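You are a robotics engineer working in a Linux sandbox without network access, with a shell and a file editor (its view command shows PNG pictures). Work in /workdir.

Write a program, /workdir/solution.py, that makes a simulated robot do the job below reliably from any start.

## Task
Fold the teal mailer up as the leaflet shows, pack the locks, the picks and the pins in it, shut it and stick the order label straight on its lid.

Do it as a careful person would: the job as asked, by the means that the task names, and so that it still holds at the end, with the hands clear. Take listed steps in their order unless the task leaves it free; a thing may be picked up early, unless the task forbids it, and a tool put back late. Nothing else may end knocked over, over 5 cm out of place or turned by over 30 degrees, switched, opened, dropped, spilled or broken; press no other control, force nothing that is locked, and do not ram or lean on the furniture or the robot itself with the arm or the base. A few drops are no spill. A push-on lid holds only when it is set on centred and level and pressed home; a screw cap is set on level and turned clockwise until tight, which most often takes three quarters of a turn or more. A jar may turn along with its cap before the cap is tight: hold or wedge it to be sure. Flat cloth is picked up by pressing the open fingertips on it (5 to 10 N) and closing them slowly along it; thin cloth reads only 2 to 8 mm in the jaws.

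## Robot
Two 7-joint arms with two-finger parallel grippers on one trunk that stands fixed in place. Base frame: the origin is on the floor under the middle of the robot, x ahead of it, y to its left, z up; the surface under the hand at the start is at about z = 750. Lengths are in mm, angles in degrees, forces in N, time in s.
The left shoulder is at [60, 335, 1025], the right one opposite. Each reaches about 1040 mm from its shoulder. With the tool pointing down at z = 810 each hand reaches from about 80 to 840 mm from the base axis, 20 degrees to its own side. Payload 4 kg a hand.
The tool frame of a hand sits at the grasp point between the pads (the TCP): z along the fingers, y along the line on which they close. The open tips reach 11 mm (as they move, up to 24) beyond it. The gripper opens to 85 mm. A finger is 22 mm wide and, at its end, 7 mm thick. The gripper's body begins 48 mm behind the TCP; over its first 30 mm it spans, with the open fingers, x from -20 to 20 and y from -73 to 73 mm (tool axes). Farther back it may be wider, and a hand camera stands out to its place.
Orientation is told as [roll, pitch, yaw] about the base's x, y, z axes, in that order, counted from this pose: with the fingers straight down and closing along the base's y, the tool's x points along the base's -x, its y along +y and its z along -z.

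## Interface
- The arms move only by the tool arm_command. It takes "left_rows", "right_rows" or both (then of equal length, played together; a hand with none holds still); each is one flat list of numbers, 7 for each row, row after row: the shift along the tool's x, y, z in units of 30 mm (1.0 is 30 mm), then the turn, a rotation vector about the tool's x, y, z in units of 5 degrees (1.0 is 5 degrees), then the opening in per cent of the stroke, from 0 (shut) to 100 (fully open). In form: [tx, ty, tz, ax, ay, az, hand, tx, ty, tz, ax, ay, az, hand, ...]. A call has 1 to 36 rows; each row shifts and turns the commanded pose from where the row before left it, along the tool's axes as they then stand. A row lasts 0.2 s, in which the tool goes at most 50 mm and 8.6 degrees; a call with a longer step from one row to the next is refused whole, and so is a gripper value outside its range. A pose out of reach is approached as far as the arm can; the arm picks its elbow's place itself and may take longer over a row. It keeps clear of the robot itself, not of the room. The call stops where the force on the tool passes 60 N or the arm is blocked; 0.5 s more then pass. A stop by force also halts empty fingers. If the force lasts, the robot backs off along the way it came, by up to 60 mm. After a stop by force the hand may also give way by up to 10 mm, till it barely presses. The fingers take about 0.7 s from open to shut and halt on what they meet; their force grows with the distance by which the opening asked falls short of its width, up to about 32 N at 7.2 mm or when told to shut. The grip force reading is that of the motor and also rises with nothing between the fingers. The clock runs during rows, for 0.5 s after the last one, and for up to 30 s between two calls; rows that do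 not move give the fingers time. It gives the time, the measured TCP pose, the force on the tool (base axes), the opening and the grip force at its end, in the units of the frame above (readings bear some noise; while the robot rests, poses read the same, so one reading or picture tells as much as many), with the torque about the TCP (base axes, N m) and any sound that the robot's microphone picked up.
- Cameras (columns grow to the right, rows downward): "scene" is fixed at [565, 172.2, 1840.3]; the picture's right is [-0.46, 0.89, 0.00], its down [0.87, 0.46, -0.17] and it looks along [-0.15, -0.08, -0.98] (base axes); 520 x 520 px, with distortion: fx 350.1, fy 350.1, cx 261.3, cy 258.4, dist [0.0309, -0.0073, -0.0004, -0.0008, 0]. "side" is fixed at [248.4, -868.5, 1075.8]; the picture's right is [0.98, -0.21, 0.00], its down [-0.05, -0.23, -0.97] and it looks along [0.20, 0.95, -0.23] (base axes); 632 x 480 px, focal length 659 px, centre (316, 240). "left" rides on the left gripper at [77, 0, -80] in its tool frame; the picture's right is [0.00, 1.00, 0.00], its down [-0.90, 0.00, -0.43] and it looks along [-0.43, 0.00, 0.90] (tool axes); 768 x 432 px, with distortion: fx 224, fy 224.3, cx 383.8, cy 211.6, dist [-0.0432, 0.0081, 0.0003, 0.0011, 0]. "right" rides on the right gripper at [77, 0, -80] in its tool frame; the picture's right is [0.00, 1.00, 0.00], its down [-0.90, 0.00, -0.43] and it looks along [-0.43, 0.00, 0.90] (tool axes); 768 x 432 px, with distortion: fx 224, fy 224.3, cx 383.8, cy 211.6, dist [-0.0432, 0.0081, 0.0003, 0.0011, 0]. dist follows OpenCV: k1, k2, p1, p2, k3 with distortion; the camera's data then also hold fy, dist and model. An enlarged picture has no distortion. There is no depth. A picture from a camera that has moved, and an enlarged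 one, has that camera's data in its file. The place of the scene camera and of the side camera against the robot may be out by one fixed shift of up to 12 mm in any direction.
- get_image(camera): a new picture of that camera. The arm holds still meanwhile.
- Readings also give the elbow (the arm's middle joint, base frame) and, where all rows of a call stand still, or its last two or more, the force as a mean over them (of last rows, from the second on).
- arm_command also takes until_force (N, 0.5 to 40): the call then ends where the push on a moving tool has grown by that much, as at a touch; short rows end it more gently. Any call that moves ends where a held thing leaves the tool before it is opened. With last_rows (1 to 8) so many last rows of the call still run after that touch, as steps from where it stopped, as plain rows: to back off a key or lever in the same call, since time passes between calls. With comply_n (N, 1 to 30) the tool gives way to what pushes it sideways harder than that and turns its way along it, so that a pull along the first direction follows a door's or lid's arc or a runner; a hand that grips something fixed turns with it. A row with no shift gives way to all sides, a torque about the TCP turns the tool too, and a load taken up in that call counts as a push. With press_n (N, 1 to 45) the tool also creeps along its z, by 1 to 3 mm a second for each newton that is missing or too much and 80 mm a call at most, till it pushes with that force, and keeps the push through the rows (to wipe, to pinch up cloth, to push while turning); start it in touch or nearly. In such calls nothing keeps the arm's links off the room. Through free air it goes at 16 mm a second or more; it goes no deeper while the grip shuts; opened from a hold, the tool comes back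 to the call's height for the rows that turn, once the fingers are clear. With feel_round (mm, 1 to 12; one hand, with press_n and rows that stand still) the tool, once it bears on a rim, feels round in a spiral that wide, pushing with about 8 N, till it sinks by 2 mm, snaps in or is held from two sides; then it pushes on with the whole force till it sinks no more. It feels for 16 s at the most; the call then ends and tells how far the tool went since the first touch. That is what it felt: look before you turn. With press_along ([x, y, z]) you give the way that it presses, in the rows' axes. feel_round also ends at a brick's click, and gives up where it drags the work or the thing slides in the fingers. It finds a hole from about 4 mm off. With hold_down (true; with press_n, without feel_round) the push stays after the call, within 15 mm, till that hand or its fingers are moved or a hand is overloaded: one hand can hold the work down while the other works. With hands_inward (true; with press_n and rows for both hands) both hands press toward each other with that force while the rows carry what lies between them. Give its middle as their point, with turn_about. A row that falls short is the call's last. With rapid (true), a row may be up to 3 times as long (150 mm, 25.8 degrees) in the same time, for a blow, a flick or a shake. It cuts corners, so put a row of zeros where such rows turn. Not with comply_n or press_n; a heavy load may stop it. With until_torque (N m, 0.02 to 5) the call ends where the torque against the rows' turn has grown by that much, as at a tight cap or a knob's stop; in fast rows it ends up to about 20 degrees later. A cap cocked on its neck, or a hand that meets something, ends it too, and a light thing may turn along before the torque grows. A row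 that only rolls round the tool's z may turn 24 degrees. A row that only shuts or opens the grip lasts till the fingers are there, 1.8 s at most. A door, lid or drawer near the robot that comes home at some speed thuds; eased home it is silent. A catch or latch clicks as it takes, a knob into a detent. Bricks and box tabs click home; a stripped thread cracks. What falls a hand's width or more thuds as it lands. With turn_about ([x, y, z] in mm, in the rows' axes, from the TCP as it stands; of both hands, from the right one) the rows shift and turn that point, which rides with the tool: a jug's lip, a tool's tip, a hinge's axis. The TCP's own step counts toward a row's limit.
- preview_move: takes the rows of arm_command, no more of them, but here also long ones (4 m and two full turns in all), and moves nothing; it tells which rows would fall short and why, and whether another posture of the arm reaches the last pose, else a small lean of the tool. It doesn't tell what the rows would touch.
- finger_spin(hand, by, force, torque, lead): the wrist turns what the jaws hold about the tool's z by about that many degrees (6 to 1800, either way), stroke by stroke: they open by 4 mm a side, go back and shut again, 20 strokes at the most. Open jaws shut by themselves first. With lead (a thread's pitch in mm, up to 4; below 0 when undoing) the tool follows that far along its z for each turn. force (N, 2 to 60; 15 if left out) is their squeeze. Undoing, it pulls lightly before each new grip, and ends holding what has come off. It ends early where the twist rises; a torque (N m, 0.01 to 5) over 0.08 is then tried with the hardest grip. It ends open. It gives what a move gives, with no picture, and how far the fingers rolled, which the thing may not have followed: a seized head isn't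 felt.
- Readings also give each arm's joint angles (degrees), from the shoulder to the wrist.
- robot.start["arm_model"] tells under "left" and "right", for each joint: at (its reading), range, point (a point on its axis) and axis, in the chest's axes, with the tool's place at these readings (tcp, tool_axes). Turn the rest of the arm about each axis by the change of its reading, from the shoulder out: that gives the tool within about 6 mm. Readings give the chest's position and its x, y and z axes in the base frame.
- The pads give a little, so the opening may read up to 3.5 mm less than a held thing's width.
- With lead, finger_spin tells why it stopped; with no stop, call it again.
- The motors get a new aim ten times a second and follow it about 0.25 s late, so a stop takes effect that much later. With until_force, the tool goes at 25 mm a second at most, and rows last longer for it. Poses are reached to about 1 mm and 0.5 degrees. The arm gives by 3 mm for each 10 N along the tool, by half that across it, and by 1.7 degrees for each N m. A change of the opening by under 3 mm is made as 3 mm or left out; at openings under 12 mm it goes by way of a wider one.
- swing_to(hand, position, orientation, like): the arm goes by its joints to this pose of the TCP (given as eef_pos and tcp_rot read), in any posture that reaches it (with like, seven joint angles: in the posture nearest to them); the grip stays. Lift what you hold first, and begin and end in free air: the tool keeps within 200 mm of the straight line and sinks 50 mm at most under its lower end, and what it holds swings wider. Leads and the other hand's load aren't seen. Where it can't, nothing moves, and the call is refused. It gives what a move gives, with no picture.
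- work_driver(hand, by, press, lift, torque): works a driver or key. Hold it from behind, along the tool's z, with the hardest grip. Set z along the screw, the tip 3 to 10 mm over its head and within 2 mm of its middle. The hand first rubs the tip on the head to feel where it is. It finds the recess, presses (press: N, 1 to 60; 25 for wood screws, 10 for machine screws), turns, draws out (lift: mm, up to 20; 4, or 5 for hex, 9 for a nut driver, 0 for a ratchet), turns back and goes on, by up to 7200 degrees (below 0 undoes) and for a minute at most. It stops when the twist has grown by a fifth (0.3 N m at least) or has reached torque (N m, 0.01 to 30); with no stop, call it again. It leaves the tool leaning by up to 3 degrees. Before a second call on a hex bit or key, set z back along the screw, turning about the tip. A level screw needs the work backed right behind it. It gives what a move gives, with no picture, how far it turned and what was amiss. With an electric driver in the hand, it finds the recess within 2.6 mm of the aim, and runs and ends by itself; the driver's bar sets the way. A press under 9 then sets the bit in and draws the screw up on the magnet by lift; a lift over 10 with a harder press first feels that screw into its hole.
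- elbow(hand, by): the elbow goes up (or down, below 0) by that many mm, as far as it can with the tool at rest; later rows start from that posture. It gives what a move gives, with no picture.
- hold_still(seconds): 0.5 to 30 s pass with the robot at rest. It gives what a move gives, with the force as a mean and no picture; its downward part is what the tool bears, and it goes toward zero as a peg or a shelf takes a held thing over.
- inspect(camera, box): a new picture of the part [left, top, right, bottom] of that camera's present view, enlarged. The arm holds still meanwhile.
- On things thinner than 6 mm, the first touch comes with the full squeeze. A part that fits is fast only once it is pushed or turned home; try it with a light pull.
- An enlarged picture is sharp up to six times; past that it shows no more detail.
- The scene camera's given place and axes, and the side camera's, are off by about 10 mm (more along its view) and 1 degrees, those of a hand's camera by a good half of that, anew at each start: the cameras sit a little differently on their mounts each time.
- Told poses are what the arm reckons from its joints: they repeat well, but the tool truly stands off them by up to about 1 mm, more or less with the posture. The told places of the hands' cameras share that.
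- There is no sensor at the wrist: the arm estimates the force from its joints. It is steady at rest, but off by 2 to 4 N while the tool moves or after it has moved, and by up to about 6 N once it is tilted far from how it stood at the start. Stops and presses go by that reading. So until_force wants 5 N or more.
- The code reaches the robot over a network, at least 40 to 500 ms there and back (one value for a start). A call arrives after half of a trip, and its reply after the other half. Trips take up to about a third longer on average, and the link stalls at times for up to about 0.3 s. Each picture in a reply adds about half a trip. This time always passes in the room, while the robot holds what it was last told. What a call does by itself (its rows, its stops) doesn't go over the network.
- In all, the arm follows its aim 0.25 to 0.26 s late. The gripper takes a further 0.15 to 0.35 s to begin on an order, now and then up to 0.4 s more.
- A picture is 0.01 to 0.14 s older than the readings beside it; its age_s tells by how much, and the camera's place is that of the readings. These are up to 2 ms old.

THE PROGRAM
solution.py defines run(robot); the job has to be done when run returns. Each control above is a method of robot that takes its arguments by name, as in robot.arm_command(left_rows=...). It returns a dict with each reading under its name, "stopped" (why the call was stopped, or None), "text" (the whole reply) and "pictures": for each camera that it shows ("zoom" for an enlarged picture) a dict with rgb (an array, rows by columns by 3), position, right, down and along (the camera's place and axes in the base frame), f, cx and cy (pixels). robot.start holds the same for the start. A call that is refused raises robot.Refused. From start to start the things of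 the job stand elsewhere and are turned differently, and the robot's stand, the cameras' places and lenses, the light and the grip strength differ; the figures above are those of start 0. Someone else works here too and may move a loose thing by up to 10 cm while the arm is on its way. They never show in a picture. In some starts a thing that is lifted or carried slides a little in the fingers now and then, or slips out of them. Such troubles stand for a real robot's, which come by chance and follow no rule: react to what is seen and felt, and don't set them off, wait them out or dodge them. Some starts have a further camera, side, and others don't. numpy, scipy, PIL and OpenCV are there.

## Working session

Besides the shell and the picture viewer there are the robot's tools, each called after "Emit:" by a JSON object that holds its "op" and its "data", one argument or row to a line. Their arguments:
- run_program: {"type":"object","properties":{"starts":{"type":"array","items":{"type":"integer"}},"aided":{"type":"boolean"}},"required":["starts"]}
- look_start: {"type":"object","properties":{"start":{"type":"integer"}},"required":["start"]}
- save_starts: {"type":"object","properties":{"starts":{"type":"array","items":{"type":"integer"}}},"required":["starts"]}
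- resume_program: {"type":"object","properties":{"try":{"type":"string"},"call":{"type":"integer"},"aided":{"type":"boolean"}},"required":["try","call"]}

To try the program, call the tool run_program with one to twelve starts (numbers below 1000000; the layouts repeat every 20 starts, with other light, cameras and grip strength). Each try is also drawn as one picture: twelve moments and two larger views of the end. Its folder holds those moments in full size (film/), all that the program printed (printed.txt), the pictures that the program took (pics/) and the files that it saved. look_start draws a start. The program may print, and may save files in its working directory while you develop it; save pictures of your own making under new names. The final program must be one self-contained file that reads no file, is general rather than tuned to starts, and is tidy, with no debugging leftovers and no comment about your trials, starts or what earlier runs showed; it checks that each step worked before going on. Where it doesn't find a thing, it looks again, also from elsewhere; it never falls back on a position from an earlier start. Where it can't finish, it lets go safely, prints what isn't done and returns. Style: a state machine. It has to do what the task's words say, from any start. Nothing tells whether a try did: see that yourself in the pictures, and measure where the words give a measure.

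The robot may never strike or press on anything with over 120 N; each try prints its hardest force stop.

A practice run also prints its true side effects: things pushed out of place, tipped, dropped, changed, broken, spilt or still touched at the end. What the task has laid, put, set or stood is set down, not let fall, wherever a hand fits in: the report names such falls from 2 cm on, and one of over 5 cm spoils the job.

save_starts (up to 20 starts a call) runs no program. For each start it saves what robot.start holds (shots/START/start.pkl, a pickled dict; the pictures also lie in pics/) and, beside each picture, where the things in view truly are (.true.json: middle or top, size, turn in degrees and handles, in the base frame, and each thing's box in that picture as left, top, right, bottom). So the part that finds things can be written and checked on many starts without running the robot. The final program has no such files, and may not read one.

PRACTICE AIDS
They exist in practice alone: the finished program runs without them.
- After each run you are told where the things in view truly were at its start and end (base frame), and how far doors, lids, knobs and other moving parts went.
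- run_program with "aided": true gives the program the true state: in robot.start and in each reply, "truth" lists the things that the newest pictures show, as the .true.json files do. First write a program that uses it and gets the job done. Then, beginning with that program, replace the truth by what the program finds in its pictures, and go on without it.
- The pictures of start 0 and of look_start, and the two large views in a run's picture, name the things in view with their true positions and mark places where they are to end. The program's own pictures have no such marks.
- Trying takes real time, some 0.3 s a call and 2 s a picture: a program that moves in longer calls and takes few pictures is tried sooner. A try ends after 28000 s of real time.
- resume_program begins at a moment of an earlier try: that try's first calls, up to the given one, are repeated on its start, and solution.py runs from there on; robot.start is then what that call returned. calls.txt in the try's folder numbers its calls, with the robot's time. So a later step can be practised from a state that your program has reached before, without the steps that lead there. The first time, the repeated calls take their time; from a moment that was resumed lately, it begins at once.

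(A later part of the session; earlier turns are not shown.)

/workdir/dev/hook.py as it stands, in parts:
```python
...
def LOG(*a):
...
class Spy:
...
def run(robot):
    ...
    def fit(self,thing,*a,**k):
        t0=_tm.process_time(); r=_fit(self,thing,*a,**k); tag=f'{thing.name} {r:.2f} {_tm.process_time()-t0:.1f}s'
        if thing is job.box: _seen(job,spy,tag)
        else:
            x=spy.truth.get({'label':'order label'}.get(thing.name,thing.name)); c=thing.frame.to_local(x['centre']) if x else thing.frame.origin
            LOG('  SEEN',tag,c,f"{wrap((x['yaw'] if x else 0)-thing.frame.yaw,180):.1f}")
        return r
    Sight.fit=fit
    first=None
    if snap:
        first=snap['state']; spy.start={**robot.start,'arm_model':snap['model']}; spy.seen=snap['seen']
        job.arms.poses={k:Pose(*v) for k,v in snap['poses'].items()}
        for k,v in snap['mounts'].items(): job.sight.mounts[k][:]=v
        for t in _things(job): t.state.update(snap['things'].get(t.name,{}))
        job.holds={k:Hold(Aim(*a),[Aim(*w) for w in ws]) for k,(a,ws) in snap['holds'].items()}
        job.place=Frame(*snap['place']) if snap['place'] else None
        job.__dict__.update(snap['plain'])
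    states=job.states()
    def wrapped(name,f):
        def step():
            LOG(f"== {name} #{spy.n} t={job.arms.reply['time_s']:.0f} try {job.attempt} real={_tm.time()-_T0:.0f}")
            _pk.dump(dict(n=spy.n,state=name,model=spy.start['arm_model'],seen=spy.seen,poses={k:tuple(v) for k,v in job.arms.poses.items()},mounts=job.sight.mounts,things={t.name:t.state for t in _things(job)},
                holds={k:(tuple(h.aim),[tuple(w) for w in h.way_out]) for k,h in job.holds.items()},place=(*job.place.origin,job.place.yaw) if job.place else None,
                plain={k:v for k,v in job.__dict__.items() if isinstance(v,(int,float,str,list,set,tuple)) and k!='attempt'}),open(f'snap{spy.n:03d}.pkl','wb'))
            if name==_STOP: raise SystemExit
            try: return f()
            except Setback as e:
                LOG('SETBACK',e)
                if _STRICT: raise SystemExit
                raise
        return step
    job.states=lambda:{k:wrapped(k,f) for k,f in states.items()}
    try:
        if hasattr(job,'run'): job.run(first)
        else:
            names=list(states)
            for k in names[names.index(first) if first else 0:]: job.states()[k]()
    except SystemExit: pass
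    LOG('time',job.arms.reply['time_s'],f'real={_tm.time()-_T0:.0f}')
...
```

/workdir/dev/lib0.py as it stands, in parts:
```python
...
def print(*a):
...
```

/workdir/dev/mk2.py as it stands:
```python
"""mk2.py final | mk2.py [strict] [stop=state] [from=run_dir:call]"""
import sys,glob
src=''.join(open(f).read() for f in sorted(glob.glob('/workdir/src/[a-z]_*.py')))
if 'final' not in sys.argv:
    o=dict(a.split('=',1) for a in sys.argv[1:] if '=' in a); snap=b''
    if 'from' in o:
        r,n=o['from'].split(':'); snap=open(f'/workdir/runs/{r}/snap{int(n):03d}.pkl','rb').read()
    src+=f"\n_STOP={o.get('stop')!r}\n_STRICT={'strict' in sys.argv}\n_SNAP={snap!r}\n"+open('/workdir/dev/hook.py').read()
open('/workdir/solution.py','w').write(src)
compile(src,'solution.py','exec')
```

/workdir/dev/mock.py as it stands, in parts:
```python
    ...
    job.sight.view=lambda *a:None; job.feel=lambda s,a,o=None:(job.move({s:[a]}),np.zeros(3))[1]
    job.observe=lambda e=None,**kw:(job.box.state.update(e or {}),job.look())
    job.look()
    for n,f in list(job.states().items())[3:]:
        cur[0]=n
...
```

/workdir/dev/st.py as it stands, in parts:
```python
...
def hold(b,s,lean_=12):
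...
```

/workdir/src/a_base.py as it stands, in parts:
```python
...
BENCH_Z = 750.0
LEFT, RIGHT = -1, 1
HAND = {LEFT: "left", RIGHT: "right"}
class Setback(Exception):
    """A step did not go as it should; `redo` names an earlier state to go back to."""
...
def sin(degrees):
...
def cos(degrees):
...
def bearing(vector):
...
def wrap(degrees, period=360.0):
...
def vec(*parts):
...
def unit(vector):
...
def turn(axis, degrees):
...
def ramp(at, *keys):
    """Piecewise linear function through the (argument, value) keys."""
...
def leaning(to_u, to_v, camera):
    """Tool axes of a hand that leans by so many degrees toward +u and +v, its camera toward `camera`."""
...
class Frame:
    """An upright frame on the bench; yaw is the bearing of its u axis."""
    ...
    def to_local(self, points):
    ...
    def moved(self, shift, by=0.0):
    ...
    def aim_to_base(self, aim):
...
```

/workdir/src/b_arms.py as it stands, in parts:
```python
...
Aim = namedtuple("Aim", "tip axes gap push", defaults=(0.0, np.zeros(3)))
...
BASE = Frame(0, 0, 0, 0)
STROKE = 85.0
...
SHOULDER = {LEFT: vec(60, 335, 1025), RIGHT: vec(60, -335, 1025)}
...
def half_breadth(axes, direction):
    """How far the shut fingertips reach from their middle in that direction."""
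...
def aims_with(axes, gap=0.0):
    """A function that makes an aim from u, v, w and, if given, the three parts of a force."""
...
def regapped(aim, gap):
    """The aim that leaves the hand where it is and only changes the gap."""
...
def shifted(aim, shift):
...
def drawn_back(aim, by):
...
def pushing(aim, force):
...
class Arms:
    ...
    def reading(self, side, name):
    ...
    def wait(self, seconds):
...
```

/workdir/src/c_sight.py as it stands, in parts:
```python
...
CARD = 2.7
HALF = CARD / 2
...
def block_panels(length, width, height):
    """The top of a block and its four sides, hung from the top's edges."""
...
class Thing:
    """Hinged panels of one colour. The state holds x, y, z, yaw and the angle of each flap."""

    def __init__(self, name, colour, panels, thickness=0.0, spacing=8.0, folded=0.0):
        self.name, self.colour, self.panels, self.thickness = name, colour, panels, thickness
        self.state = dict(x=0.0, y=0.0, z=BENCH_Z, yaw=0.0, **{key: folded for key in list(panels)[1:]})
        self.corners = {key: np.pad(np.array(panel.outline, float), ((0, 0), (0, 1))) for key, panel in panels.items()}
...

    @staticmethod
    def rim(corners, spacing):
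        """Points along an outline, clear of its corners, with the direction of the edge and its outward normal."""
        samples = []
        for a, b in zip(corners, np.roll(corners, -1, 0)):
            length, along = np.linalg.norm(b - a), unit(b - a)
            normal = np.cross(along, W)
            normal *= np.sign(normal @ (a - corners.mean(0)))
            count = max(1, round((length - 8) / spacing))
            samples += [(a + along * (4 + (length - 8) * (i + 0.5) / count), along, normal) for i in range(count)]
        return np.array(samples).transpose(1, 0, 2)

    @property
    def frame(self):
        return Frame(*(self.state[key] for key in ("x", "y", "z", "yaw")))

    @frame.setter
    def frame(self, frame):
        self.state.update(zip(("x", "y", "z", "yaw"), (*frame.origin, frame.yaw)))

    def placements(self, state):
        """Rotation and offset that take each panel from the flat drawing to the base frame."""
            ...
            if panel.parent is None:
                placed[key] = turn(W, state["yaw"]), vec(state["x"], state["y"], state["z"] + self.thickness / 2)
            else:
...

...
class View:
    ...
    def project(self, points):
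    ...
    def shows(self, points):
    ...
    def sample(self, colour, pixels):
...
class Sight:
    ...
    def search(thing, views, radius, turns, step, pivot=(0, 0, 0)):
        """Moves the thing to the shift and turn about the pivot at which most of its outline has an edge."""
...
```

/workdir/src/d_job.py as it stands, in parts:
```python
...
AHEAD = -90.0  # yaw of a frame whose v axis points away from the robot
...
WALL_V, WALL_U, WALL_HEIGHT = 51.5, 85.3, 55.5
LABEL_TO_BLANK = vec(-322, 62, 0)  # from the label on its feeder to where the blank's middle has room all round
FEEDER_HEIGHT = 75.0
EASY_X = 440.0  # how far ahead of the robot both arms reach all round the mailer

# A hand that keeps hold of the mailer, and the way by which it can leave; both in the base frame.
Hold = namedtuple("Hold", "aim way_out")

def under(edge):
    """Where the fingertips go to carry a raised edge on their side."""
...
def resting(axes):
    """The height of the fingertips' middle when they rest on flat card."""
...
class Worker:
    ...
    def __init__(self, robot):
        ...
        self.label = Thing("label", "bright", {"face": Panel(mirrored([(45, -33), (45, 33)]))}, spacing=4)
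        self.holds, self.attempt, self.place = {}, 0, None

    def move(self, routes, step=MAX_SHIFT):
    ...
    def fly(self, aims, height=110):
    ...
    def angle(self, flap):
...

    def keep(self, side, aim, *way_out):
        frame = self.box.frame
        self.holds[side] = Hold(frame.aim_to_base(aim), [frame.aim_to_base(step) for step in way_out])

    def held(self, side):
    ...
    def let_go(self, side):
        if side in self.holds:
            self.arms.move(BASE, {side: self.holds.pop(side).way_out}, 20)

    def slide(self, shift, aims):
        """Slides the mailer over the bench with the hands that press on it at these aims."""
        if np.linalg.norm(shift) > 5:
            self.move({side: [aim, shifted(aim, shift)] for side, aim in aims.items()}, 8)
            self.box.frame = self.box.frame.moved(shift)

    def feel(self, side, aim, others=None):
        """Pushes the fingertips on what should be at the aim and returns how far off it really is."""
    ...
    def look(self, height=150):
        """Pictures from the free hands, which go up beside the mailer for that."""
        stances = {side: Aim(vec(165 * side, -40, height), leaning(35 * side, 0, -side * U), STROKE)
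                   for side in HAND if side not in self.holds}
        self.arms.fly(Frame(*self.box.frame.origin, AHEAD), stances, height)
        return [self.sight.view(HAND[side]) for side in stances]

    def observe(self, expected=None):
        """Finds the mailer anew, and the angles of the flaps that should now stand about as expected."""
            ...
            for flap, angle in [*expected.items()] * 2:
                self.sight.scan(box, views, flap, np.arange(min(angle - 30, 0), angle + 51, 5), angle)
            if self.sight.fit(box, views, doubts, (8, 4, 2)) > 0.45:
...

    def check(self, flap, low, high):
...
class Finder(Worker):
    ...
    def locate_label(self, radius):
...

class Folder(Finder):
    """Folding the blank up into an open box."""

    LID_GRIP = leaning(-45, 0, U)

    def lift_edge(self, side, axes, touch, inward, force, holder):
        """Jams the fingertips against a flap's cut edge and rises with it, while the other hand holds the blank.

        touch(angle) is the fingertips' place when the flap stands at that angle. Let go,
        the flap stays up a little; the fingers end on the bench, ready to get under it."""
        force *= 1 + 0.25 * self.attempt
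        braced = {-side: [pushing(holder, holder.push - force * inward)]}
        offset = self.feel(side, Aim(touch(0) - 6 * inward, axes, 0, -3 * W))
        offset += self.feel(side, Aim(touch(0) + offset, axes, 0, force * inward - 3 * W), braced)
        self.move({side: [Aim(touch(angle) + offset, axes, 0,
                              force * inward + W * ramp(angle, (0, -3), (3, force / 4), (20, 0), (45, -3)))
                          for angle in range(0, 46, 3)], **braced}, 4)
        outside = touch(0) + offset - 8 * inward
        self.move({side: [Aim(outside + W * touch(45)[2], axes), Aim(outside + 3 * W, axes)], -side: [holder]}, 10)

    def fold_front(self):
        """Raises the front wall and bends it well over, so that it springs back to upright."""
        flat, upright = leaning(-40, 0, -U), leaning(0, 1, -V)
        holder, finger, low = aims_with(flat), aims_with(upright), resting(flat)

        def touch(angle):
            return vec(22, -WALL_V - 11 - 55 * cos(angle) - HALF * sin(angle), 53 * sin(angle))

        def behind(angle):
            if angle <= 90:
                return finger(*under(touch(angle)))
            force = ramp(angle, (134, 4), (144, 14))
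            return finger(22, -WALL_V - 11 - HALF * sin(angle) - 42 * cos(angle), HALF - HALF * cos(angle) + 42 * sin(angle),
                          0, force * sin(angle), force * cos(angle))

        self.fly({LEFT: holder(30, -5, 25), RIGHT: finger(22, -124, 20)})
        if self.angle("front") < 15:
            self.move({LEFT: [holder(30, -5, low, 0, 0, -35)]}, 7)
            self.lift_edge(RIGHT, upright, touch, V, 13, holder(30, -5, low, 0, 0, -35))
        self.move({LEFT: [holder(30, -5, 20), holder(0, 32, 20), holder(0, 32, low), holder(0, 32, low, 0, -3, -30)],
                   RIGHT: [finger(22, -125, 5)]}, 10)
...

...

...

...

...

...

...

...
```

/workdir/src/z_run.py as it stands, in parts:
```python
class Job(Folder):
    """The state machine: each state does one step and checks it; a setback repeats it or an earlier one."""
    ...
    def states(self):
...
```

```bash
cd /workdir; python3 - <<'E'
p='src/d_job.py'; s=open(p).read()
i=s.index('class Folder(Finder):')
s=s[:i]
s=s.replace('''# A hand that keeps hold of the mailer, and the way by which it can leave; both in the base frame.
Hold = namedtuple("Hold", "aim way_out")''','''# A hand's hold on the mailer and its way out (both in the base frame), and the angles that flaps then spring to.
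Hold = namedtuple("Hold", "aim way_out springs")''')
s=s.replace('''        self.holds, self.attempt, self.place = {}, 0, None
''','''        self.goods = {name: Thing(name, colour, block_panels(*size), spacing=4, folded=-90.0)
                      for name, (colour, size, _) in GOODS.items()}
        self.holds, self.loads = {}, {}  # loads: where a hand took the thing that it carries
        self.attempt, self.place = 0, None
''')
s=s.replace('''FEEDER_HEIGHT = 75.0
''','''FEEDER_HEIGHT, BOARD_HEIGHT = 75.0, 9.0
# Colour, size and place (u) in the box of each of the goods.
GOODS = {"locks": ("blue", (58, 36, 16), -47), "picks": ("red", (56, 38, 16), 39), "pins": ("yellow", (60, 32, 16), -5)}
''')
s=s.replace('''    def keep(self, side, aim, *way_out):
        frame = self.box.frame
        self.holds[side] = Hold(frame.aim_to_base(aim), [frame.aim_to_base(step) for step in way_out])
''','''    def keep(self, side, aim, way_out, **springs):
        frame = self.box.frame
        self.holds[side] = Hold(frame.aim_to_base(aim), [frame.aim_to_base(step) for step in way_out], springs)
''')
s=s.replace('''            self.arms.move(BASE, {side: self.holds.pop(side).way_out}, 20)
''','''            hold = self.holds.pop(side)
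            self.box.state.update(hold.springs)
            self.arms.move(BASE, {side: hold.way_out}, 20)

    def check_grip(self, side, what, low=1.0, high=7.0):
        if not low < self.arms.reading(side, "opening") < high:
            raise Setback(f"the fingers do not hold the {what}")
''')
s=s.replace('''    def slide(self, shift, aims):
        """Slides the mailer over the bench with the hands that press on it at these aims."""
        if np.linalg.norm(shift) > 5:
            self.move({side: [aim, shifted(aim, shift)] for side, aim in aims.items()}, 8)
''','''    def slide(self, side, aim, shift):
        """Slides the mailer over the bench with the hand that presses or grips it at the aim."""
        if np.linalg.norm(shift) > 5:
            self.move({side: [aim, shifted(aim, shift)]}, 10)
''')
s=s.replace("for side in HAND if side not in self.holds}\n        self.arms.fly","for side in HAND if side not in self.holds and side not in self.loads}\n        self.arms.fly")
s=s.replace('np.arange(min(angle - 30, 0), angle + 51, 5), angle)','np.arange(min(angle - 30, 0), max(angle + 50, 100), 5), angle)')
open(p,'w').write(s)

open('src/e_fold.py','w').write('''class Folder(Finder):
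    """Folding the blank up into an open box."""

    def lift_edge(self, side, axes, touch, inward, force, holder):
        """Jams the fingertips against a flap's cut edge and rises with it, while the other hand holds the blank.

        touch(angle) is the fingertips' place when the flap stands at that angle. Let go,
        the flap stays up a little; the fingers end on the bench, ready to get under it."""
        force *= 1 + 0.25 * self.attempt
        braced = {-side: [pushing(holder, holder.push - force * inward)]}
        offset = self.feel(side, Aim(touch(0) - 6 * inward, axes, 0, -3 * W))
        offset += self.feel(side, Aim(touch(0) + offset, axes, 0, force * inward - 3 * W), braced)
        rising = [Aim(touch(angle) + offset, axes, 0,
                      force * inward + W * ramp(angle, (0, -3), (3, force / 4), (20, 0), (45, -3))) for angle in range(0, 46, 3)]
        self.move({side: rising, **braced}, 4)
        outside = touch(0) + offset - 8 * inward
        self.move({side: [Aim(outside + W * touch(45)[2], axes), Aim(outside + 3 * W, axes)], -side: [holder]}, 12)

    def fold_front(self):
        """Raises the front wall and bends it well over, so that it springs back to upright."""
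        flat, upright = leaning(-40, 0, -U), leaning(0, 1, -V)
        holder, finger, low = aims_with(flat), aims_with(upright), resting(flat)

        def touch(angle):
            return vec(22, -WALL_V - 11 - 55 * cos(angle) - HALF * sin(angle), 53 * sin(angle))

        def behind(angle):
            if angle <= 90:
                return finger(*under(touch(angle)))
            force = ramp(angle, (134, 4), (144, 14))
            return finger(22, -WALL_V - 11 - HALF * sin(angle) - 42 * cos(angle), HALF - HALF * cos(angle) + 42 * sin(angle),
                          0, force * sin(angle), force * cos(angle))

        if self.angle("front") < 10:
            self.fly({LEFT: holder(30, -5, 25), RIGHT: finger(22, -124, 20)})
            self.move({LEFT: [holder(30, -5, low, 0, 0, -35)]}, 8)
            self.lift_edge(RIGHT, upright, touch, V, 13, holder(30, -5, low, 0, 0, -35))
            self.move({LEFT: [holder(30, -5, 20), holder(0, 32, 20)]}, 20)
        else:
            self.fly({LEFT: holder(0, 32, 20), RIGHT: finger(22, -125, 5)})
        self.move({LEFT: [holder(0, 32, low), holder(0, 32, low, 0, -3, -30)]}, 10)
        self.move({RIGHT: [behind(angle) for angle in (*range(15, 136, 8), 138, 141, 144, 147, 150, 152)]}, 10)
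        self.arms.wait(5 + 3 * self.attempt)
        self.move({RIGHT: [behind(angle) for angle in range(142, 64, -15)] + [finger(22, -110, 90)]}, 20)
        self.slide(LEFT, holder(0, 32, low, 0, 0, -12),
                   V * min(max(self.place.origin[0] - 55, EASY_X) - self.box.frame.origin[0], 0))
        self.move({LEFT: [holder(0, 32, 20), holder(-100, 32, 150)]})
        self.observe({"front": 88, "left front ear": -28, "right front ear": -28})
        self.check("front", 78, 110)

    def hold_floor(self, **others):
        """Presses the floor to the bench with the right hand."""
        if RIGHT not in self.holds:
            axes = leaning(10, 0, U)
            aim = Aim(vec(-15, -1, resting(axes)), axes)
            self.fly({RIGHT: shifted(aim, 15 * W), **{LEFT: other for other in others.values()}})
            self.keep(RIGHT, pushing(aim, -30 * W), [shifted(aim, 20 * W), shifted(aim, vec(60, -10, 130))])
            self.move({RIGHT: [self.held(RIGHT)]}, 8)

    def crease_lid(self):
        """Lifts the lid by its left wing and pushes it upright, which leaves it standing open enough to be gripped."""
        outward = unit([-0.33, 0.944, 0])
        upright = leaning(*-outward[:2], outward)

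        def touch(angle):
            return vec(-97, 107 + 87.3 * cos(angle) + HALF * sin(angle), 85 * sin(angle)) + 11 * outward

        def behind(angle):
            return Aim(under(touch(angle)), leaning(-ramp(angle, (25, 0), (70, 20)), 0, outward))

        self.hold_floor()
        self.fly({LEFT: Aim(touch(0) + 7 * outward + 15 * W, upright)})
        if self.angle("lid") < 8:
            self.lift_edge(LEFT, upright, touch, -outward, 9, self.held(RIGHT))
        self.move({LEFT: [behind(angle) for angle in range(0, 105, 8)]}, 12)
        self.move({LEFT: [behind(80), behind(60), shifted(behind(50), vec(-20, 20, 80))]}, 25)
        self.observe({"lid": 45})
        self.check("lid", 25, 80)

    @staticmethod
    def on_lid(wall, lean, up=58.0, gap=0.0, push=(0, 0, 0)):
        """The left hand's grip on the lid's edge, for a back wall at that angle and a lid leaning back by `lean`."""
        tilt = turn(U, -lean)
        hinge = vec(0, WALL_V + WALL_HEIGHT * cos(wall), HALF + WALL_HEIGHT * sin(wall))
        return Aim(hinge + tilt @ (-68, 0, up), tilt @ leaning(-45, 0, U), gap, vec(*push))

    def grip_lid(self, wall):
        """Gathers the lid upright in the closing jaws, presses it on its hinge and returns how far up it they are."""
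        seen = self.on_lid(self.angle("back"), 90 - self.angle("back") - self.angle("lid")).tip + (-10, -3, 3)
        last = self.on_lid(wall, 0)

        def closing(share, gap):
            return self.on_lid(wall, wall / 2 * (1 - share), gap=gap)._replace(tip=seen + share * (last.tip - seen))

        self.fly({LEFT: drawn_back(shifted(closing(0, STROKE), -35 * U), 60)})
        self.move({LEFT: [closing(0, STROKE)]})
        self.move({LEFT: [closing(0.5, 55), closing(0.9, 23), closing(1, 14), last, last, last]}, 18)
        self.move({LEFT: [pushing(last, -20 * W)]}, 4)
        self.check_grip(LEFT, "lid")
        return 58 + self.tip(LEFT)[2] - last.tip[2]

    def keep_lid(self, lean, up):
        """Holds the back wall upright by the lid, which leans back out of the other hand's way."""
        slack = partial(self.on_lid, 72, 52, up)
        self.keep(LEFT, self.on_lid(88, lean, up, push=(0, -1, -16)),
                  [self.on_lid(88, lean, up), slack(), slack(34), slack(60), shifted(slack(60), -80 * U)], back=70, lid=-30)
        self.box.state.update(back=88, lid=2 - lean)
        self.move({LEFT: [self.held(LEFT)]}, 12)

    def hold_lid(self):
        if LEFT not in self.holds:
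            self.hold_front()
            self.keep_lid(40, self.grip_lid(88))
        self.let_go(RIGHT)

    def fold_back(self):
        """Grips the lid and uses it as a handle to raise the back wall and bend it well over."""
        def raising(wall):
            return self.on_lid(wall, ramp(wall, (first, 0), (first + 30, 0), (max(90, first + 40), 25), (135, 28)), up, push=(
                0, ramp(wall, (0, 0), (70, -3), (90, -4), (135, 2)), ramp(wall, (45, 1), (70, -8), (90, -18), (135, -15))))

        self.hold_floor()
        first = 0 if self.angle("back") < 25 else 88
        up = self.grip_lid(first)
        self.move({LEFT: [raising(wall) for wall in range(first + 2, 93, 9)]}, 10)
        self.let_go(RIGHT)
        self.move({LEFT: [raising(wall) for wall in (100, 110, 117, 123, 129, 133)]}, 10)
        self.arms.wait(3 + 2 * self.attempt)
        self.move({LEFT: [self.on_lid(wall, lean, up, push=(0, 0, -16)) for wall, lean in ((120, 34), (105, 42))]}, 10)
        self.keep_lid(52, up)
        self.observe({"back": 88})
        self.check("back", 78, 100)

    def pinch(self, side, aim, way_in, down):
        """Comes down over a wall with open jaws, shuts them on it and keeps it pressed to the bench."""
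        spread = aim._replace(gap=38)
        self.fly({side: shifted(spread, way_in)})
        self.move({side: [spread]}, 25)
        self.keep(side, pushing(aim, -down * W), [aim, regapped(aim, 38), shifted(spread, way_in)])
        self.move({side: [aim._replace(gap=21), aim, aim, aim, self.held(side)]}, 7)
        self.check_grip(side, "wall", high=13)

    def hold_front(self):
        if RIGHT not in self.holds:
            self.pinch(RIGHT, Aim(vec(45, -WALL_V, 20), leaning(12, 0, U)), vec(20, -4, 90), 4)
            self.box.state["front"] = 90

    def fold_ear(self, side, end):
        """Sweeps one ear of the front (end -1) or back (end +1) wall inward, far past square."""
        wall, lean, first = ("back", 40, 0) if end > 0 else ("front", 20, -25)
        axes = leaning(lean * side, 0, -end * side * U)
        up = vec(0, end * cos(self.angle(wall)), sin(self.angle(wall)))
        inward, outward = end * np.cross(U, up), side * U
        root = vec(85 * side, WALL_V * end, HALF) + up * (5 + 11 * sin(lean))

        def behind(angle):
            away = outward * sin(angle) - inward * cos(angle)
            tip = root + 33 * (outward * cos(angle) + inward * sin(angle)) + away * (HALF + half_breadth(axes, away))
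            return Aim(vec(*tip[:2], max(tip[2], 6 + 11 * sin(lean))), axes)

        start = shifted(behind(first), vec(4 * side, 16 * end, 0))
        self.fly({side: drawn_back(start, 110)})
        self.move({side: [start]})
        self.move({side: [behind(angle) for angle in np.linspace(first, 158, 14)]}, 14)
        self.arms.wait(3 + 2 * self.attempt)
        self.move({side: [behind(angle) for angle in (137, 116, 95, 75)] + [drawn_back(behind(75), 60)]}, 20)

    def fold_ears(self, side):
        """Folds both ears of a side in, while the other hand holds the box."""
        if side == RIGHT:
            self.hold_lid()
        else:
            self.hold_front()
            self.let_go(LEFT)
            self.observe({"back": 70, "lid": -30})
        ears = {1: HAND[side] + " back ear", -1: HAND[side] + " front ear"}
        for end, ear in ears.items():
            if self.angle(ear) < 70:
                self.fold_ear(side, end)
        self.observe(dict.fromkeys(ears.values(), 86))
        for ear in ears.values():
            self.check(ear, 70, 135)

    def raise_side(self, side):
        """Lifts a side flap's end, then grips it and pulls the outer wall upright; it springs back part way."""
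        outer, top, inner = (f"{HAND[side]} {part}" for part in ("outer", "top", "inner"))
        if side == LEFT:
            self.hold_front()
        else:
            self.hold_lid()
            self.observe()
        upright = leaning(-side, 0, -side * U)
        finger = aims_with(upright)

        def touch(angle):
            return vec(side * (158 + 57 * cos(angle) + HALF * sin(angle)), -25, 55 * sin(angle))

        def grip(u, w, gap=0):
            return Aim(vec(side * u, -12, w), leaning(0, 0, V), gap)

        def raising(wall, gap=0):
            return grip(88 + WALL_HEIGHT * cos(wall) + ramp(wall, (0, 4.6), (90, 0)), 26.5 + WALL_HEIGHT * sin(wall), gap)

        if self.angle(outer) < 25:
            self.fly({side: finger(221 * side, -25, 15)})
            if self.angle(outer) + self.angle(top) + self.angle(inner) < 12:
                self.lift_edge(side, upright, touch, -side * U, 6, pushing(self.held(-side), -14 * W))
            self.move({side: [finger(*under(touch(angle))) for angle in range(0, 97, 12)]}, 14)
            self.move({side: [finger(205 * side, -25, 42), finger(205 * side, -25, 80)]})
            self.fly({side: grip(175, 80, 64)}, 80)
            self.move({side: [grip(175, 26, 64)]})
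            self.move({side: [grip(160, 26, 38), grip(149, 26, 13), *[grip(148, 26)] * 3]}, 8)
            self.check_grip(side, "side flap")
            self.move({side: [raising(wall) for wall in range(10, 91, 10)]}, 11)
            self.move({side: [raising(70), raising(60, 42), raising(55, 60), grip(125, 115, 60)]}, 25)
            self.observe({outer: 42, top: 15, inner: 10})
        self.check(outer, 25, 80)

    def lock_side(self, side):
        """Squeezes the doubled wall and strokes it downward until its tab clicks into the floor's slot."""
        def astride(w, gap, force=0):
            return Aim(vec(side * WALL_U, -12, w), leaning(0, 0, V), gap, -force * W)

        clicks = self.arms.clicks
        for gap in (7.5, 6, 4.5):
            self.move({side: [astride(30, 14), regapped(astride(30, 14), gap)]})
            for _ in range(4):
                if self.tip(side)[2] > 15:
                    self.move({side: [astride(self.tip(side)[2], gap, 44)]}, 4)
            low = astride(self.tip(side)[2], gap)
            if self.arms.clicks > clicks:
                break
            self.move({side: [low, regapped(low, 14)]})
        self.move({side: [low, regapped(low, 38), astride(80, 38), regapped(astride(80, 38), 0), astride(66, 0)]})
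        self.move({side: [astride(58, 0, 20)]}, 4)
        self.move({side: [astride(90, 0)]})

    def roll_side(self, side):
        """Rolls a side flap over the ears between closing jaws and locks it."""
        outer, top, inner = (f"{HAND[side]} {part}" for part in ("outer", "top", "inner"))
        if side == RIGHT:
            self.hold_lid()
        else:
            self.pinch(RIGHT, Aim(vec(WALL_U, -12, 28), leaning(0, 0, V)), 60 * W, 8)
            self.observe()

        def jaws(lean, gap, u, w):
            """Open jaws whose outer pad ends at u, w."""
            return Aim(vec(side * (u - gap / 2 * cos(lean)), -12, w + gap / 2 * sin(lean)), leaning(side * lean, 0, V), gap)

        self.fly({side: jaws(30, 45, 215, 100)}, 125)
        self.move({side: [jaws(30, 45, 205, 50)]})
        self.move({side: [jaws(*key) for key in ((30, 45, 150, 48), (30, 45, 120, 47), (30, 45, 92, 46), (20, 42, 91, 40),
                                                 (10, 40, 91, 34), (0, 38, 91, 28), (0, 25, 92, 26), (0, 15, 91, 25))]}, 9)
        self.lock_side(side)
        self.let_go(-side)
        self.box.state.update({"back": 89, "front": 89, top: 90, inner: 90})
        self.observe({outer: 90, "lid": -30})
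        if self.angle(outer) < 80:
            self.box.state.update({top: 45, inner: 55})
            raise Setback(f"the {HAND[side]} wall did not lock")

    def make_room(self):
        """Slides the box away from the leaflet's stand, and from the robot if it is too near for the lid."""
        wanted = self.place.moved(vec(-50, np.clip(EASY_X - 30 - self.place.origin[0], -55, 55), 0))
        shift = self.box.frame.to_local(wanted.origin)
        if np.linalg.norm(shift) > 15:
            grip = Aim(vec(WALL_U, -12, 28), leaning(0, 0, V))
            self.pinch(RIGHT, grip, 60 * W, 0)
            self.slide(RIGHT, grip, shift)
            del self.holds[RIGHT]
            self.move({RIGHT: [regapped(grip, 38), shifted(regapped(grip, 38), 60 * W)]})
            self.observe()


'''.replace('''    def hold_floor(self, **others):''','''    def hold_floor(self):''').replace(''', **{LEFT: other for other in others.values()}})''','''})'''))

open('src/f_pack.py','w').write('''class Packer(Folder):
    """Putting the goods into the box."""

    def pinpoint(self, thing, view, radius):
        """Fits one of the goods to a picture, starting within that radius of where it is thought to be."""
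        self.sight.search(thing, [view], radius, np.arange(-90, 90, 10), 3)
        return self.sight.fit(thing, [view], {"x": 4, "y": 4, "z": 5, "yaw": 8}, (5, 3, 2)) > 0.55

    def spot(self, thing):
        """Looks for one of the goods to the left of the mailer, then over the rest of the bench."""
        home = Frame(*self.place.origin, AHEAD)
        for u, v, w in ((-390, 30, 230), (-200, 0, 260), (-450, 130, 280), (-330, -60, 280)):
            self.arms.fly(home, {LEFT: Aim(vec(u, v, w), leaning(0, 0, V), STROKE)}, 160)
            view = self.sight.view("left")
            for place in self.sight.blobs(view, thing.colour, BENCH_Z + BOARD_HEIGHT + 12):
                thing.frame = Frame(*place + 4 * W, 0)
                if self.pinpoint(thing, view, 9):
                    return
        raise Setback(f"the {thing.name} are not in sight")

    def take(self, thing, width):
        """Grips one of the goods across its width, after a last look from just above it."""
        for _ in range(3):
            before = thing.frame
            outward = bearing(before.origin - SHOULDER[LEFT]) - 45
            frame = Frame(*before.origin, outward + wrap(before.yaw - outward, 180))
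            self.arms.fly(frame, {LEFT: Aim(vec(0, 0, 50), leaning(0, 0, U), STROKE)}, 110)
            view = self.sight.view("left")
            if not self.pinpoint(thing, view, 12):
                self.spot(thing)
            elif np.linalg.norm(thing.frame.origin - before.origin) < 15:
                break
        else:
            raise Setback(f"the {thing.name} do not stay in place")
        frame = Frame(*thing.frame.origin, frame.yaw + wrap(thing.frame.yaw - frame.yaw, 180))
        around = Aim(-9 * W, leaning(0, 0, U), width)
        self.arms.move(frame, {LEFT: [shifted(regapped(around, width + 18), 25 * W), regapped(around, width + 18)]}, 14)
        self.arms.move(frame, {LEFT: [regapped(around, width - 2.5)]})
        self.check_grip(LEFT, thing.name, width - 2.2, width + 4)
        self.loads[LEFT] = frame.aim_to_base(regapped(around, width - 2.5))

    def pack(self, name):
        """Carries one of the goods over the wall and sets it down on the box's floor."""
        thing, (_, (_, width, height), u) = self.goods[name], GOODS[name]
        self.spot(thing)
        if not self.is_packed(thing):
            self.take(thing, width)
            # Beside a wall the hand leans toward the middle; between two others the fingertips stay above them.
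            lean = -18 * np.sign(u) if abs(u) > 20 else 0
            low = CARD + 1 + (7 * cos(lean) + width / 2 * abs(sin(lean)) if lean else 10)
            down = regapped(Aim(vec(u, 3, low), leaning(lean, 0, -V), width), width - 2.5)
            self.fly({LEFT: Aim(vec(-160, 0, 50), leaning(0, 0, -V), down.gap)}, 50)
            self.move({LEFT: [Aim(vec(-160, 0, 85), leaning(0, 0, -V), down.gap), down._replace(tip=vec(u, 3, 90))]})
            self.check_load(name, width)
            self.move({LEFT: [shifted(down, 25 * W), shifted(down, 10 * W), down]}, 15)
            del self.loads[LEFT]
            free = regapped(down, width + 5)
            self.move({LEFT: [free, drawn_back(free, 25), shifted(drawn_back(free, 25), 60 * W)]}, 25)
            self.fly({LEFT: Aim(vec(u / 2, 25, 125), leaning(0, 0, -V), STROKE)})
            thing.frame = self.box.frame.moved(vec(u, 3, CARD + height), 90)
            if not (self.pinpoint(thing, self.sight.view("left"), 15) and self.is_packed(thing)):
                raise Setback(f"the {name} are not seen in the box")

    def check_load(self, name, width):
        if self.arms.reading(LEFT, "opening") < width - 2.2:
            del self.loads[LEFT]
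            raise Setback(f"the {name} slipped out of the fingers")

    def is_packed(self, thing):
        u, v, w = self.box.frame.to_local(thing.frame.origin)
        return abs(u) < 70 and abs(v) < 35 and w < 45


''')

open('src/g_shut.py','w').write('''class Closer(Packer):
    """Creasing the lid's flaps and shutting the lid with all three inside the box."""

    HINGE = vec(0, 52.5, 56.8)
    PUSH_AT = 65.0  # how far from its hinge a finger pushes the lid shut

    def by_lid(self, u, ahead, up, axes, gap=0.0):
        """An aim so far in front of the upright lid and so far above its hinge."""
        return Aim(self.HINGE + (u, -ahead, up), axes, gap)

    def take_lid(self):
        """Holds the lid upright in the left hand."""
        if LEFT not in self.holds:
            self.observe({"lid": self.angle("lid")})
            lean = 1 - self.angle("lid")
            grip, upright = self.on_lid(89, lean, 54), self.on_lid(89, 0, 54)
            self.fly({LEFT: drawn_back(regapped(grip, STROKE), 90)})
            self.move({LEFT: [regapped(grip, STROKE), grip, self.on_lid(89, lean / 2, 54), upright]})
            self.check_grip(LEFT, "lid")
            self.keep(LEFT, upright, [regapped(upright, 50), drawn_back(regapped(upright, 50), 75)], lid=-20)
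            self.box.state["lid"] = 1

    def crease_tuck(self):
        axes = leaning(0, 0, V)

        def behind(angle):
            return self.by_lid(25, 32 * sin(angle) - HALF * cos(angle) + ramp(angle, (70, -11), (110, 11)),
                               100 + 32 * cos(angle) + HALF * sin(angle), axes)

        self.take_lid()
        self.fly({RIGHT: self.by_lid(25, -30, 132, axes)}, 230)
        self.move({RIGHT: [behind(angle) for angle in np.linspace(0, 145, 12)]}, 12)
        self.arms.wait(2 + 2 * self.attempt)
        self.move({RIGHT: [behind(130), behind(110), behind(90), self.by_lid(25, 30, 170, axes),
                           self.by_lid(130, 30, 170, axes)]}, 25)
        self.observe({"tuck": 75})
        self.check("tuck", 55, 110)

    def by_wing(self, side, ahead, out, gap=0.0):
        """Jaws that come from the side, their front pad so far ahead of the lid and so far out from the wing's crease."""
        return self.by_lid(side * (83.5 + out), ahead - gap / 2, 46 + 0.3 * max(out, 0), leaning(55 * side, 0, -side * U), gap)

    def double_wing(self, side):
        """Pushes a wing forward, then slides narrowing jaws over it and the lid until it lies almost flat on the lid."""
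        at = partial(self.by_wing, side)
        self.move({side: [at(*key) for key in ((-9, 28), (8, 28), (22, 20), (32, 8), (32, -4), (28, -14))]}, 12)
        self.move({side: [at(28, -4), at(28, 36), *[at(30, 36, 54)] * 3]}, 20)
        self.move({side: [at(*key) for key in ((30, 12, 50), (29, 0, 44), (26, -14, 36), (19, -24, 26), (14, -30, 16.5),
                                               (14, -30, 16.5))]}, 10)
        return [at(*key) for key in ((14, -30, 18), (14, -30, 18), (18, -26, 24), (22, -15, 32), (24, 0, 38), (24, 20, 40),
                                     (24, 70, 40), (0, 130, 40))]

    def crease_right_wing(self):
        """The right hand stays shut on the doubled wing and so takes the lid over."""
        self.take_lid()
        self.fly({RIGHT: self.by_wing(RIGHT, -30, 90)})
        self.move({RIGHT: [self.by_wing(RIGHT, -25, 28)]})
        way_out = self.double_wing(RIGHT)
        self.keep(RIGHT, self.by_lid(53, HALF, 46, way_out[0].axes), way_out, **{"right wing": 100, "lid": -20})
        self.move({RIGHT: [self.held(RIGHT)] * 4})
        self.check_grip(RIGHT, "lid with its wing", 4.2, 14)
        self.box.state["right wing"] = 170

    def crease_left_wing(self):
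        self.let_go(LEFT)
        self.box.state["lid"] = 1
        self.move({LEFT: [*[self.by_wing(LEFT, -45, 70)] * 3, self.by_wing(LEFT, -45, 28)]})
        way_out = self.double_wing(LEFT)
        self.arms.wait(2.5)
        self.move({LEFT: way_out}, 20)
        self.observe({"left wing": 90})
        self.check("left wing", 70, 130)

    def hold_wall(self):
        """Presses on top of the left wall, outside the lid's way."""
        aim = Aim(vec(-91.8, -10, 56.9), leaning(-22, 0, -U))
        self.fly({LEFT: shifted(aim, 10 * W)})
        self.keep(LEFT, pushing(aim, -30 * W), [shifted(aim, 10 * W), shifted(aim, vec(-70, 0, 80))])
        self.move({LEFT: [self.held(LEFT)]}, 7)

    def fork(self, opening, lean, gap):
        """Open jaws whose rear pad ends on the lid, which stands open by that angle; `lean` is toward the robot."""
        ahead, up = self.lid_point(opening) + gap / 2 * vec(cos(lean), -sin(lean))
        return self.by_lid(10, ahead, up, leaning(0, -lean, U), gap)

    def lid_point(self, opening):
        return self.PUSH_AT * vec(cos(opening), sin(opening)) + HALF * vec(-sin(opening), cos(opening))

    def tucking(self, opening, tuck):
        """The fork whose front pad also holds the tuck bent to that angle."""
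        slope = opening - tuck
        span = (100 * vec(cos(opening), sin(opening)) + 24 * vec(cos(slope), sin(slope))
                + HALF * vec(-sin(slope), cos(slope)) - self.lid_point(opening))
        return self.fork(opening, -bearing(span), np.linalg.norm(span))

    def shut_lid(self):
        """One finger pushes the lid down while the other steers the tuck in behind the front wall."""
        self.hold_wall()
        self.let_go(RIGHT)
        self.fly({RIGHT: self.fork(125, 0, STROKE)._replace(tip=self.HINGE + (10, 40 - STROKE / 2, self.PUSH_AT))}, 210)
        self.move({RIGHT: [self.fork(opening, 0, STROKE) for opening in range(115, 30, -10)]}, 12)
        self.move({RIGHT: [self.fork(35, 0, 70), *(self.tucking(*key) for key in (
            (35, 80), (35, 97), (35, 114), (35, 114), (28, 114), (19, 112)))]}, 5)
        self.move({RIGHT: [self.fork(*key) for key in ((17, 14, 48), (17, 10, 64), (14, 8, 80), (7, 5, 80), (2, 5, 80))]}, 6)
        self.move({RIGHT: [pushing(self.fork(0, 5, 80), -12 * W)]}, 2)
        self.move({RIGHT: [shifted(self.fork(0, 5, 80), 80 * W)]})
        self.let_go(LEFT)
        self.observe({"lid": 91, "tuck": 90, "left wing": 90, "right wing": 90})
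        self.check("lid", 86, 100)


''')

open('src/h_label.py','w').write('''class Labeller(Closer):
    """Taking the label from its feeder and sticking it on the lid."""

    LID_TOP = 57.0
    LABEL_ON_LID = vec(19.5, 1, LID_TOP)

    def fetch_label(self):
        """Slides the right hand's jaws over the label's free edge from the side, shuts them and peels it off."""
        self.label.colour = "bright"
        self.locate_label(15 + 60 * self.attempt)
        frame, axes = self.label.frame, leaning(85, 0, V)
        spread, shut = aims_with(axes, 21), aims_with(axes)
        self.arms.fly(frame, {RIGHT: spread(75, -25, 1)}, 150)
        self.arms.move(frame, {RIGHT: [spread(27, -25, 0.5), *[shut(27, -25, 0.5)] * 4]}, 10)
        self.loads[RIGHT] = frame.aim_to_base(shut(27, -25, 0.5))
        self.arms.move(frame, {RIGHT: [shut(27, -25, 10), shut(27, -22, 30), shut(27, -22, 70)]}, 4)

    def see_label(self, expected, pitch, radius):
        """Fits the label over the teal lid from above; returns whether it is there."""
        self.fly({LEFT: Aim(vec(-20, 0, 140), leaning(-35, 0, U), STROKE)}, 140)
        view = self.sight.view("left")
        self.label.colour, self.label.frame, self.label.state["pitch"] = "not teal", expected, pitch
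        self.sight.search(self.label, [view], radius, np.arange(-30, 31, 3), 2)
        return self.sight.fit(self.label, [view], {"x": 3, "y": 3, "z": 3, "yaw": 4}, (8, 4, 3)) > 0.3

    def lay_label(self):
        """Holds the label over the lid, corrects its place by sight, and lowers it under a finger of the left hand."""
        self.observe()
        axes, finger = leaning(70, 0, V), aims_with(leaning(-10, 0, -U))
        shut, spread = aims_with(axes), aims_with(axes, 17)
        # The hand is steered in a frame that is moved until the label hangs straight over its place.
        wanted, frame = self.box.frame.moved(self.LABEL_ON_LID * (1, 1, 0) + 84 * W), self.box.frame
        self.arms.fly(frame, {RIGHT: shut(42, -24, 100)}, 140)
        for _ in range(3):
            if not self.see_label(wanted, -15, 24):
                del self.loads[RIGHT]
                raise Setback("the label is not in the fingers", "fetch the label")
            twist, shift = wrap(wanted.yaw - self.label.frame.yaw), (wanted.origin - self.label.frame.origin) * (1, 1, 0)
            pivot = self.label.frame.origin
            frame = Frame(*(pivot + turn(W, twist) @ (frame.origin - pivot) + shift), frame.yaw + twist)
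            self.arms.move(frame, {RIGHT: [shut(42, -24, 100)]}, 8)
            if abs(twist) < 2 and np.linalg.norm(shift) < 3:
                break
        self.arms.move(frame, {RIGHT: [shut(42, -24, 81)]}, 3)
        self.fly({LEFT: finger(-16, -5, 70)}, 130)
        del self.loads[RIGHT]
        self.arms.move(frame, {RIGHT: [*[spread(42, -24, 81)] * 3, spread(44, -24, 74)]}, 3)
        self.move({LEFT: [finger(-14, -5, 60, 0, 0, -8)]}, 3)
        self.arms.move(frame, {RIGHT: [spread(80, -24, 74), spread(130, -24, 90), spread(170, -24, 140)]}, 6)
        self.move({LEFT: [finger(-14, -5, 80)]})

    def press_label(self):
        """Presses the label down all over, from the end that already sticks, and checks how it and the lid sit."""
        finger = aims_with(leaning(0, 0, -U))
        spots = [self.LABEL_ON_LID + (u, v, 0) for u in (-33, -11, 11, 33) for v in (0, 24, -24)]
        self.fly({LEFT: finger(*spots[0] + 12 * W)}, 80)
        self.move({LEFT: [aim for spot in spots for aim in (
            finger(*spot + 10 * W), *[finger(*spot - W, 0, 0, -10)] * 2, finger(*spot + 10 * W))]}, 13)
        self.observe({"lid": 91})
        self.check("lid", 86, 100)
        found = self.see_label(self.box.frame.moved(self.LABEL_ON_LID), 0, 30)
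        self.look()
        if not found or abs(wrap(self.label.frame.yaw - self.box.frame.yaw)) > 8:
            raise Setback("the label is not seen straight on the lid")


''')

open('src/z_run.py','w').write('''class Job(Labeller):
    """The state machine: each state does one step and checks it; a setback repeats it or an earlier one."""

    ATTEMPTS = 4

    def __init__(self, robot):
        super().__init__(robot)
        self.states = {
            "find the blank": self.find_blank,
            "find the label": self.find_label,
            "square the blank up": self.square_up,
            "fold the front wall": self.fold_front,
            "crease the lid": self.crease_lid,
            "fold the back wall": self.fold_back,
            "fold the right ears": partial(self.fold_ears, RIGHT),
            "fold the left ears": partial(self.fold_ears, LEFT),
            "raise the left side": partial(self.raise_side, LEFT),
            "raise the right side": partial(self.raise_side, RIGHT),
            "roll the right side": partial(self.roll_side, RIGHT),
            "roll the left side": partial(self.roll_side, LEFT),
            "make room": self.make_room,
            **{f"pack the {name}": partial(self.pack, name) for name in GOODS},
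            "crease the tuck": self.crease_tuck,
            "crease the right wing": self.crease_right_wing,
            "crease the left wing": self.crease_left_wing,
            "shut the lid": self.shut_lid,
            "fetch the label": self.fetch_label,
            "lay the label": self.lay_label,
            "press the label down": self.press_label,
        }
        self.state = next(iter(self.states))

    def put_back(self, side):
        """Sets a carried thing down where it was taken."""
        aim = self.loads.pop(side)
        self.arms.fly(BASE, {side: aim}, 100)
        self.arms.move(BASE, {side: [regapped(aim, aim.gap + 20), drawn_back(regapped(aim, aim.gap + 20), 70)]}, 20)

    def free_hands(self, for_good=False):
        """Takes both hands off the mailer without dragging it along; only the label stays in the hand for another go."""
        for side in sorted(HAND, key=lambda side: side in self.holds):
            try:
                if side in self.holds:
                    self.let_go(side)
                elif side not in self.loads:
                    now = self.arms.now(side)
                    grips = now.gap > self.arms.poses[side].gap + 1
                    loose = regapped(now, min(now.gap + 25, STROKE)) if grips else now
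                    self.arms.move(BASE, {side: [loose, drawn_back(loose, 70 * (now.tip[2] < BENCH_Z + 140))]}, 20)
                elif side == LEFT or for_good:
                    self.put_back(side)
            except (Setback, self.robot.Refused) as trouble:
                print(f"While freeing the {HAND[side]} hand: {trouble}")

    def recover(self):
        self.free_hands()
        if self.place is not None:
            self.observe({flap: self.angle(flap) for flap in list(self.box.panels)[1:]})

    def run(self):
        order, setbacks, troubled = [*self.states, None], Counter(), False
        while self.state and setbacks[self.state] < self.ATTEMPTS:
            self.attempt = setbacks[self.state]
            try:
                if troubled:
                    self.recover()
                self.states[self.state]()
                self.state, troubled = order[order.index(self.state) + 1], False
            except (Setback, self.robot.Refused) as trouble:
                print(f"Setback in '{self.state}': {trouble}")
                redo = getattr(trouble, "redo", None) or self.state
                setbacks.update({self.state, redo})
                self.state, troubled = redo, True
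        if self.state:
            self.free_hands(for_good=True)
            print("Not done:", ", ".join(order[order.index(self.state):-1]))
        else:
            print("The mailer is folded, packed, shut and labelled.")


def run(robot):
    Job(robot).run()
''')

p='src/c_sight.py'; s=open(p).read()
s=s.replace("yaw=0.0, **{key","yaw=0.0, pitch=0.0, **{key").replace("The state holds x, y, z, yaw and","The state holds x, y, z, yaw, pitch and")
s=s.replace('''                placed[key] = turn(W, state["yaw"]), vec(state["x"], state["y"], state["z"] + self.thickness / 2)''','''                placed[key] = (turn(W, state["yaw"]) @ turn(V, state["pitch"]),
                               vec(state["x"], state["y"], state["z"] + self.thickness / 2))''')
i=s.index('    @staticmethod\n    def densest')
s=s[:i]+'''    @staticmethod
    def patches(views, colour, z):
        """A 4 mm grid of points on a level plane over the bench, and which of them a view shows in the colour."""
        grid = np.stack(np.meshgrid(np.arange(120, 900, 4), np.arange(-750, 900, 4), [z]), -1)[:, :, 0]
        seen = np.any([view.shows(grid) & (view.sample(colour, view.project(grid)) > 0.3) for view in views], 0)
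        return grid, seen.astype(np.float32)

    def densest(self, views, colour, z):
        """The point of the bench around which the views show most of the colour."""
        grid, seen = self.patches(views, colour, z)
        return grid.reshape(-1, 3)[cv2.GaussianBlur(seen, (0, 0), 20).argmax()]

    def blobs(self, view, colour, z):
        """The middles of lone patches of the colour that have about the size of the goods, the likeliest first."""
        grid, seen = self.patches([view], colour, z)
        merit = cv2.GaussianBlur(seen, (0, 0), 3) - 1.5 * cv2.GaussianBlur(seen, (0, 0), 10)
        peaks = (merit > 0.12) & (merit == cv2.dilate(merit, np.ones((11, 11), np.uint8)))
        return grid[peaks][np.argsort(-merit[peaks])][:4]


'''
open(p,'w').write(s)

p='dev/hook.py'; s=open(p).read()
s=s.replace("first=None\n","\n").replace("first=snap['state'];","job.state=snap['state'];")
s=s.replace("job.holds={k:Hold(Aim(*a),[Aim(*w) for w in ws]) for k,(a,ws) in snap['holds'].items()}","job.holds={k:Hold(Aim(*h[0]),[Aim(*w) for w in h[1]],h[2] if len(h)>2 else {}) for k,h in snap['holds'].items()}; job.loads={k:Aim(*a) for k,a in snap.get('loads',{}).items()}")
s=s.replace("[tuple(w) for w in h.way_out]) for k,h in job.holds.items()},","[tuple(w) for w in h.way_out],h.springs) for k,h in job.holds.items()},loads={k:tuple(a) for k,a in job.loads.items()},")
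s=s.replace("states=job.states()","states=job.states").replace("job.states=lambda:{k:","job.states={k:")
i=s.index("    try:\n        if hasattr"); j=s.index("    except SystemExit")
s=s[:i]+"    try: job.run()\n"+s[j:]
s=s.replace("c=thing.frame.to_local(x['centre']) if x else","c=thing.frame.to_local(x['centre'])+(0,0,8*(thing.name!='label')) if x else")
s=s.replace("except Setback as e:\n                LOG('SETBACK',e)","except (Setback,robot.Refused) as e:\n                LOG('SETBACK',e)")
open(p,'w').write(s)
p='dev/mock.py'; s=open(p).read()
s=s.replace("job.states().items()","job.states.items()").replace("job.look()\n    for n","""job.check_grip=lambda *a,**k:None; job.check_load=lambda *a:None; job.sight.search=lambda *a:None; job.sight.fit=lambda *a:1
    def spot(t):
        g=d.get(t.name) or dict(centre=np.add(l['centre'],[40,700,-58]),yaw=0); t.frame=Frame(*np.add(g['centre'],[0,0,8]),g['yaw'])
        job.arms.fly(Frame(*job.place.origin,-90),{LEFT:Aim(vec(-390,30,230),leaning(0,0,V),STROKE)},160)
    job.spot=spot; job.pinpoint=lambda *a:True; job.arms.clicks=0
    job.look()
    for n""")
open(p,'w').write(s)
E
python3 dev/mock.py; python3 dev/mk2.py; wc -l src/*
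```

```text
fold the right ears    r 184@2 184@17 195@7 232@1 245@18 256@6 | max (508, 13)
fold the left ears     l 216@9 229@8 240@0 257@19 | max (709, 15)
raise the right side   r 253@2 253@17 | max (505, 15)
  105 src/a_base.py
  189 src/b_arms.py
  322 src/c_sight.py
  173 src/d_job.py
  275 src/e_fold.py
   73 src/f_pack.py
  111 src/g_shut.py
   66 src/h_label.py
   82 src/z_run.py
 1396 total
```

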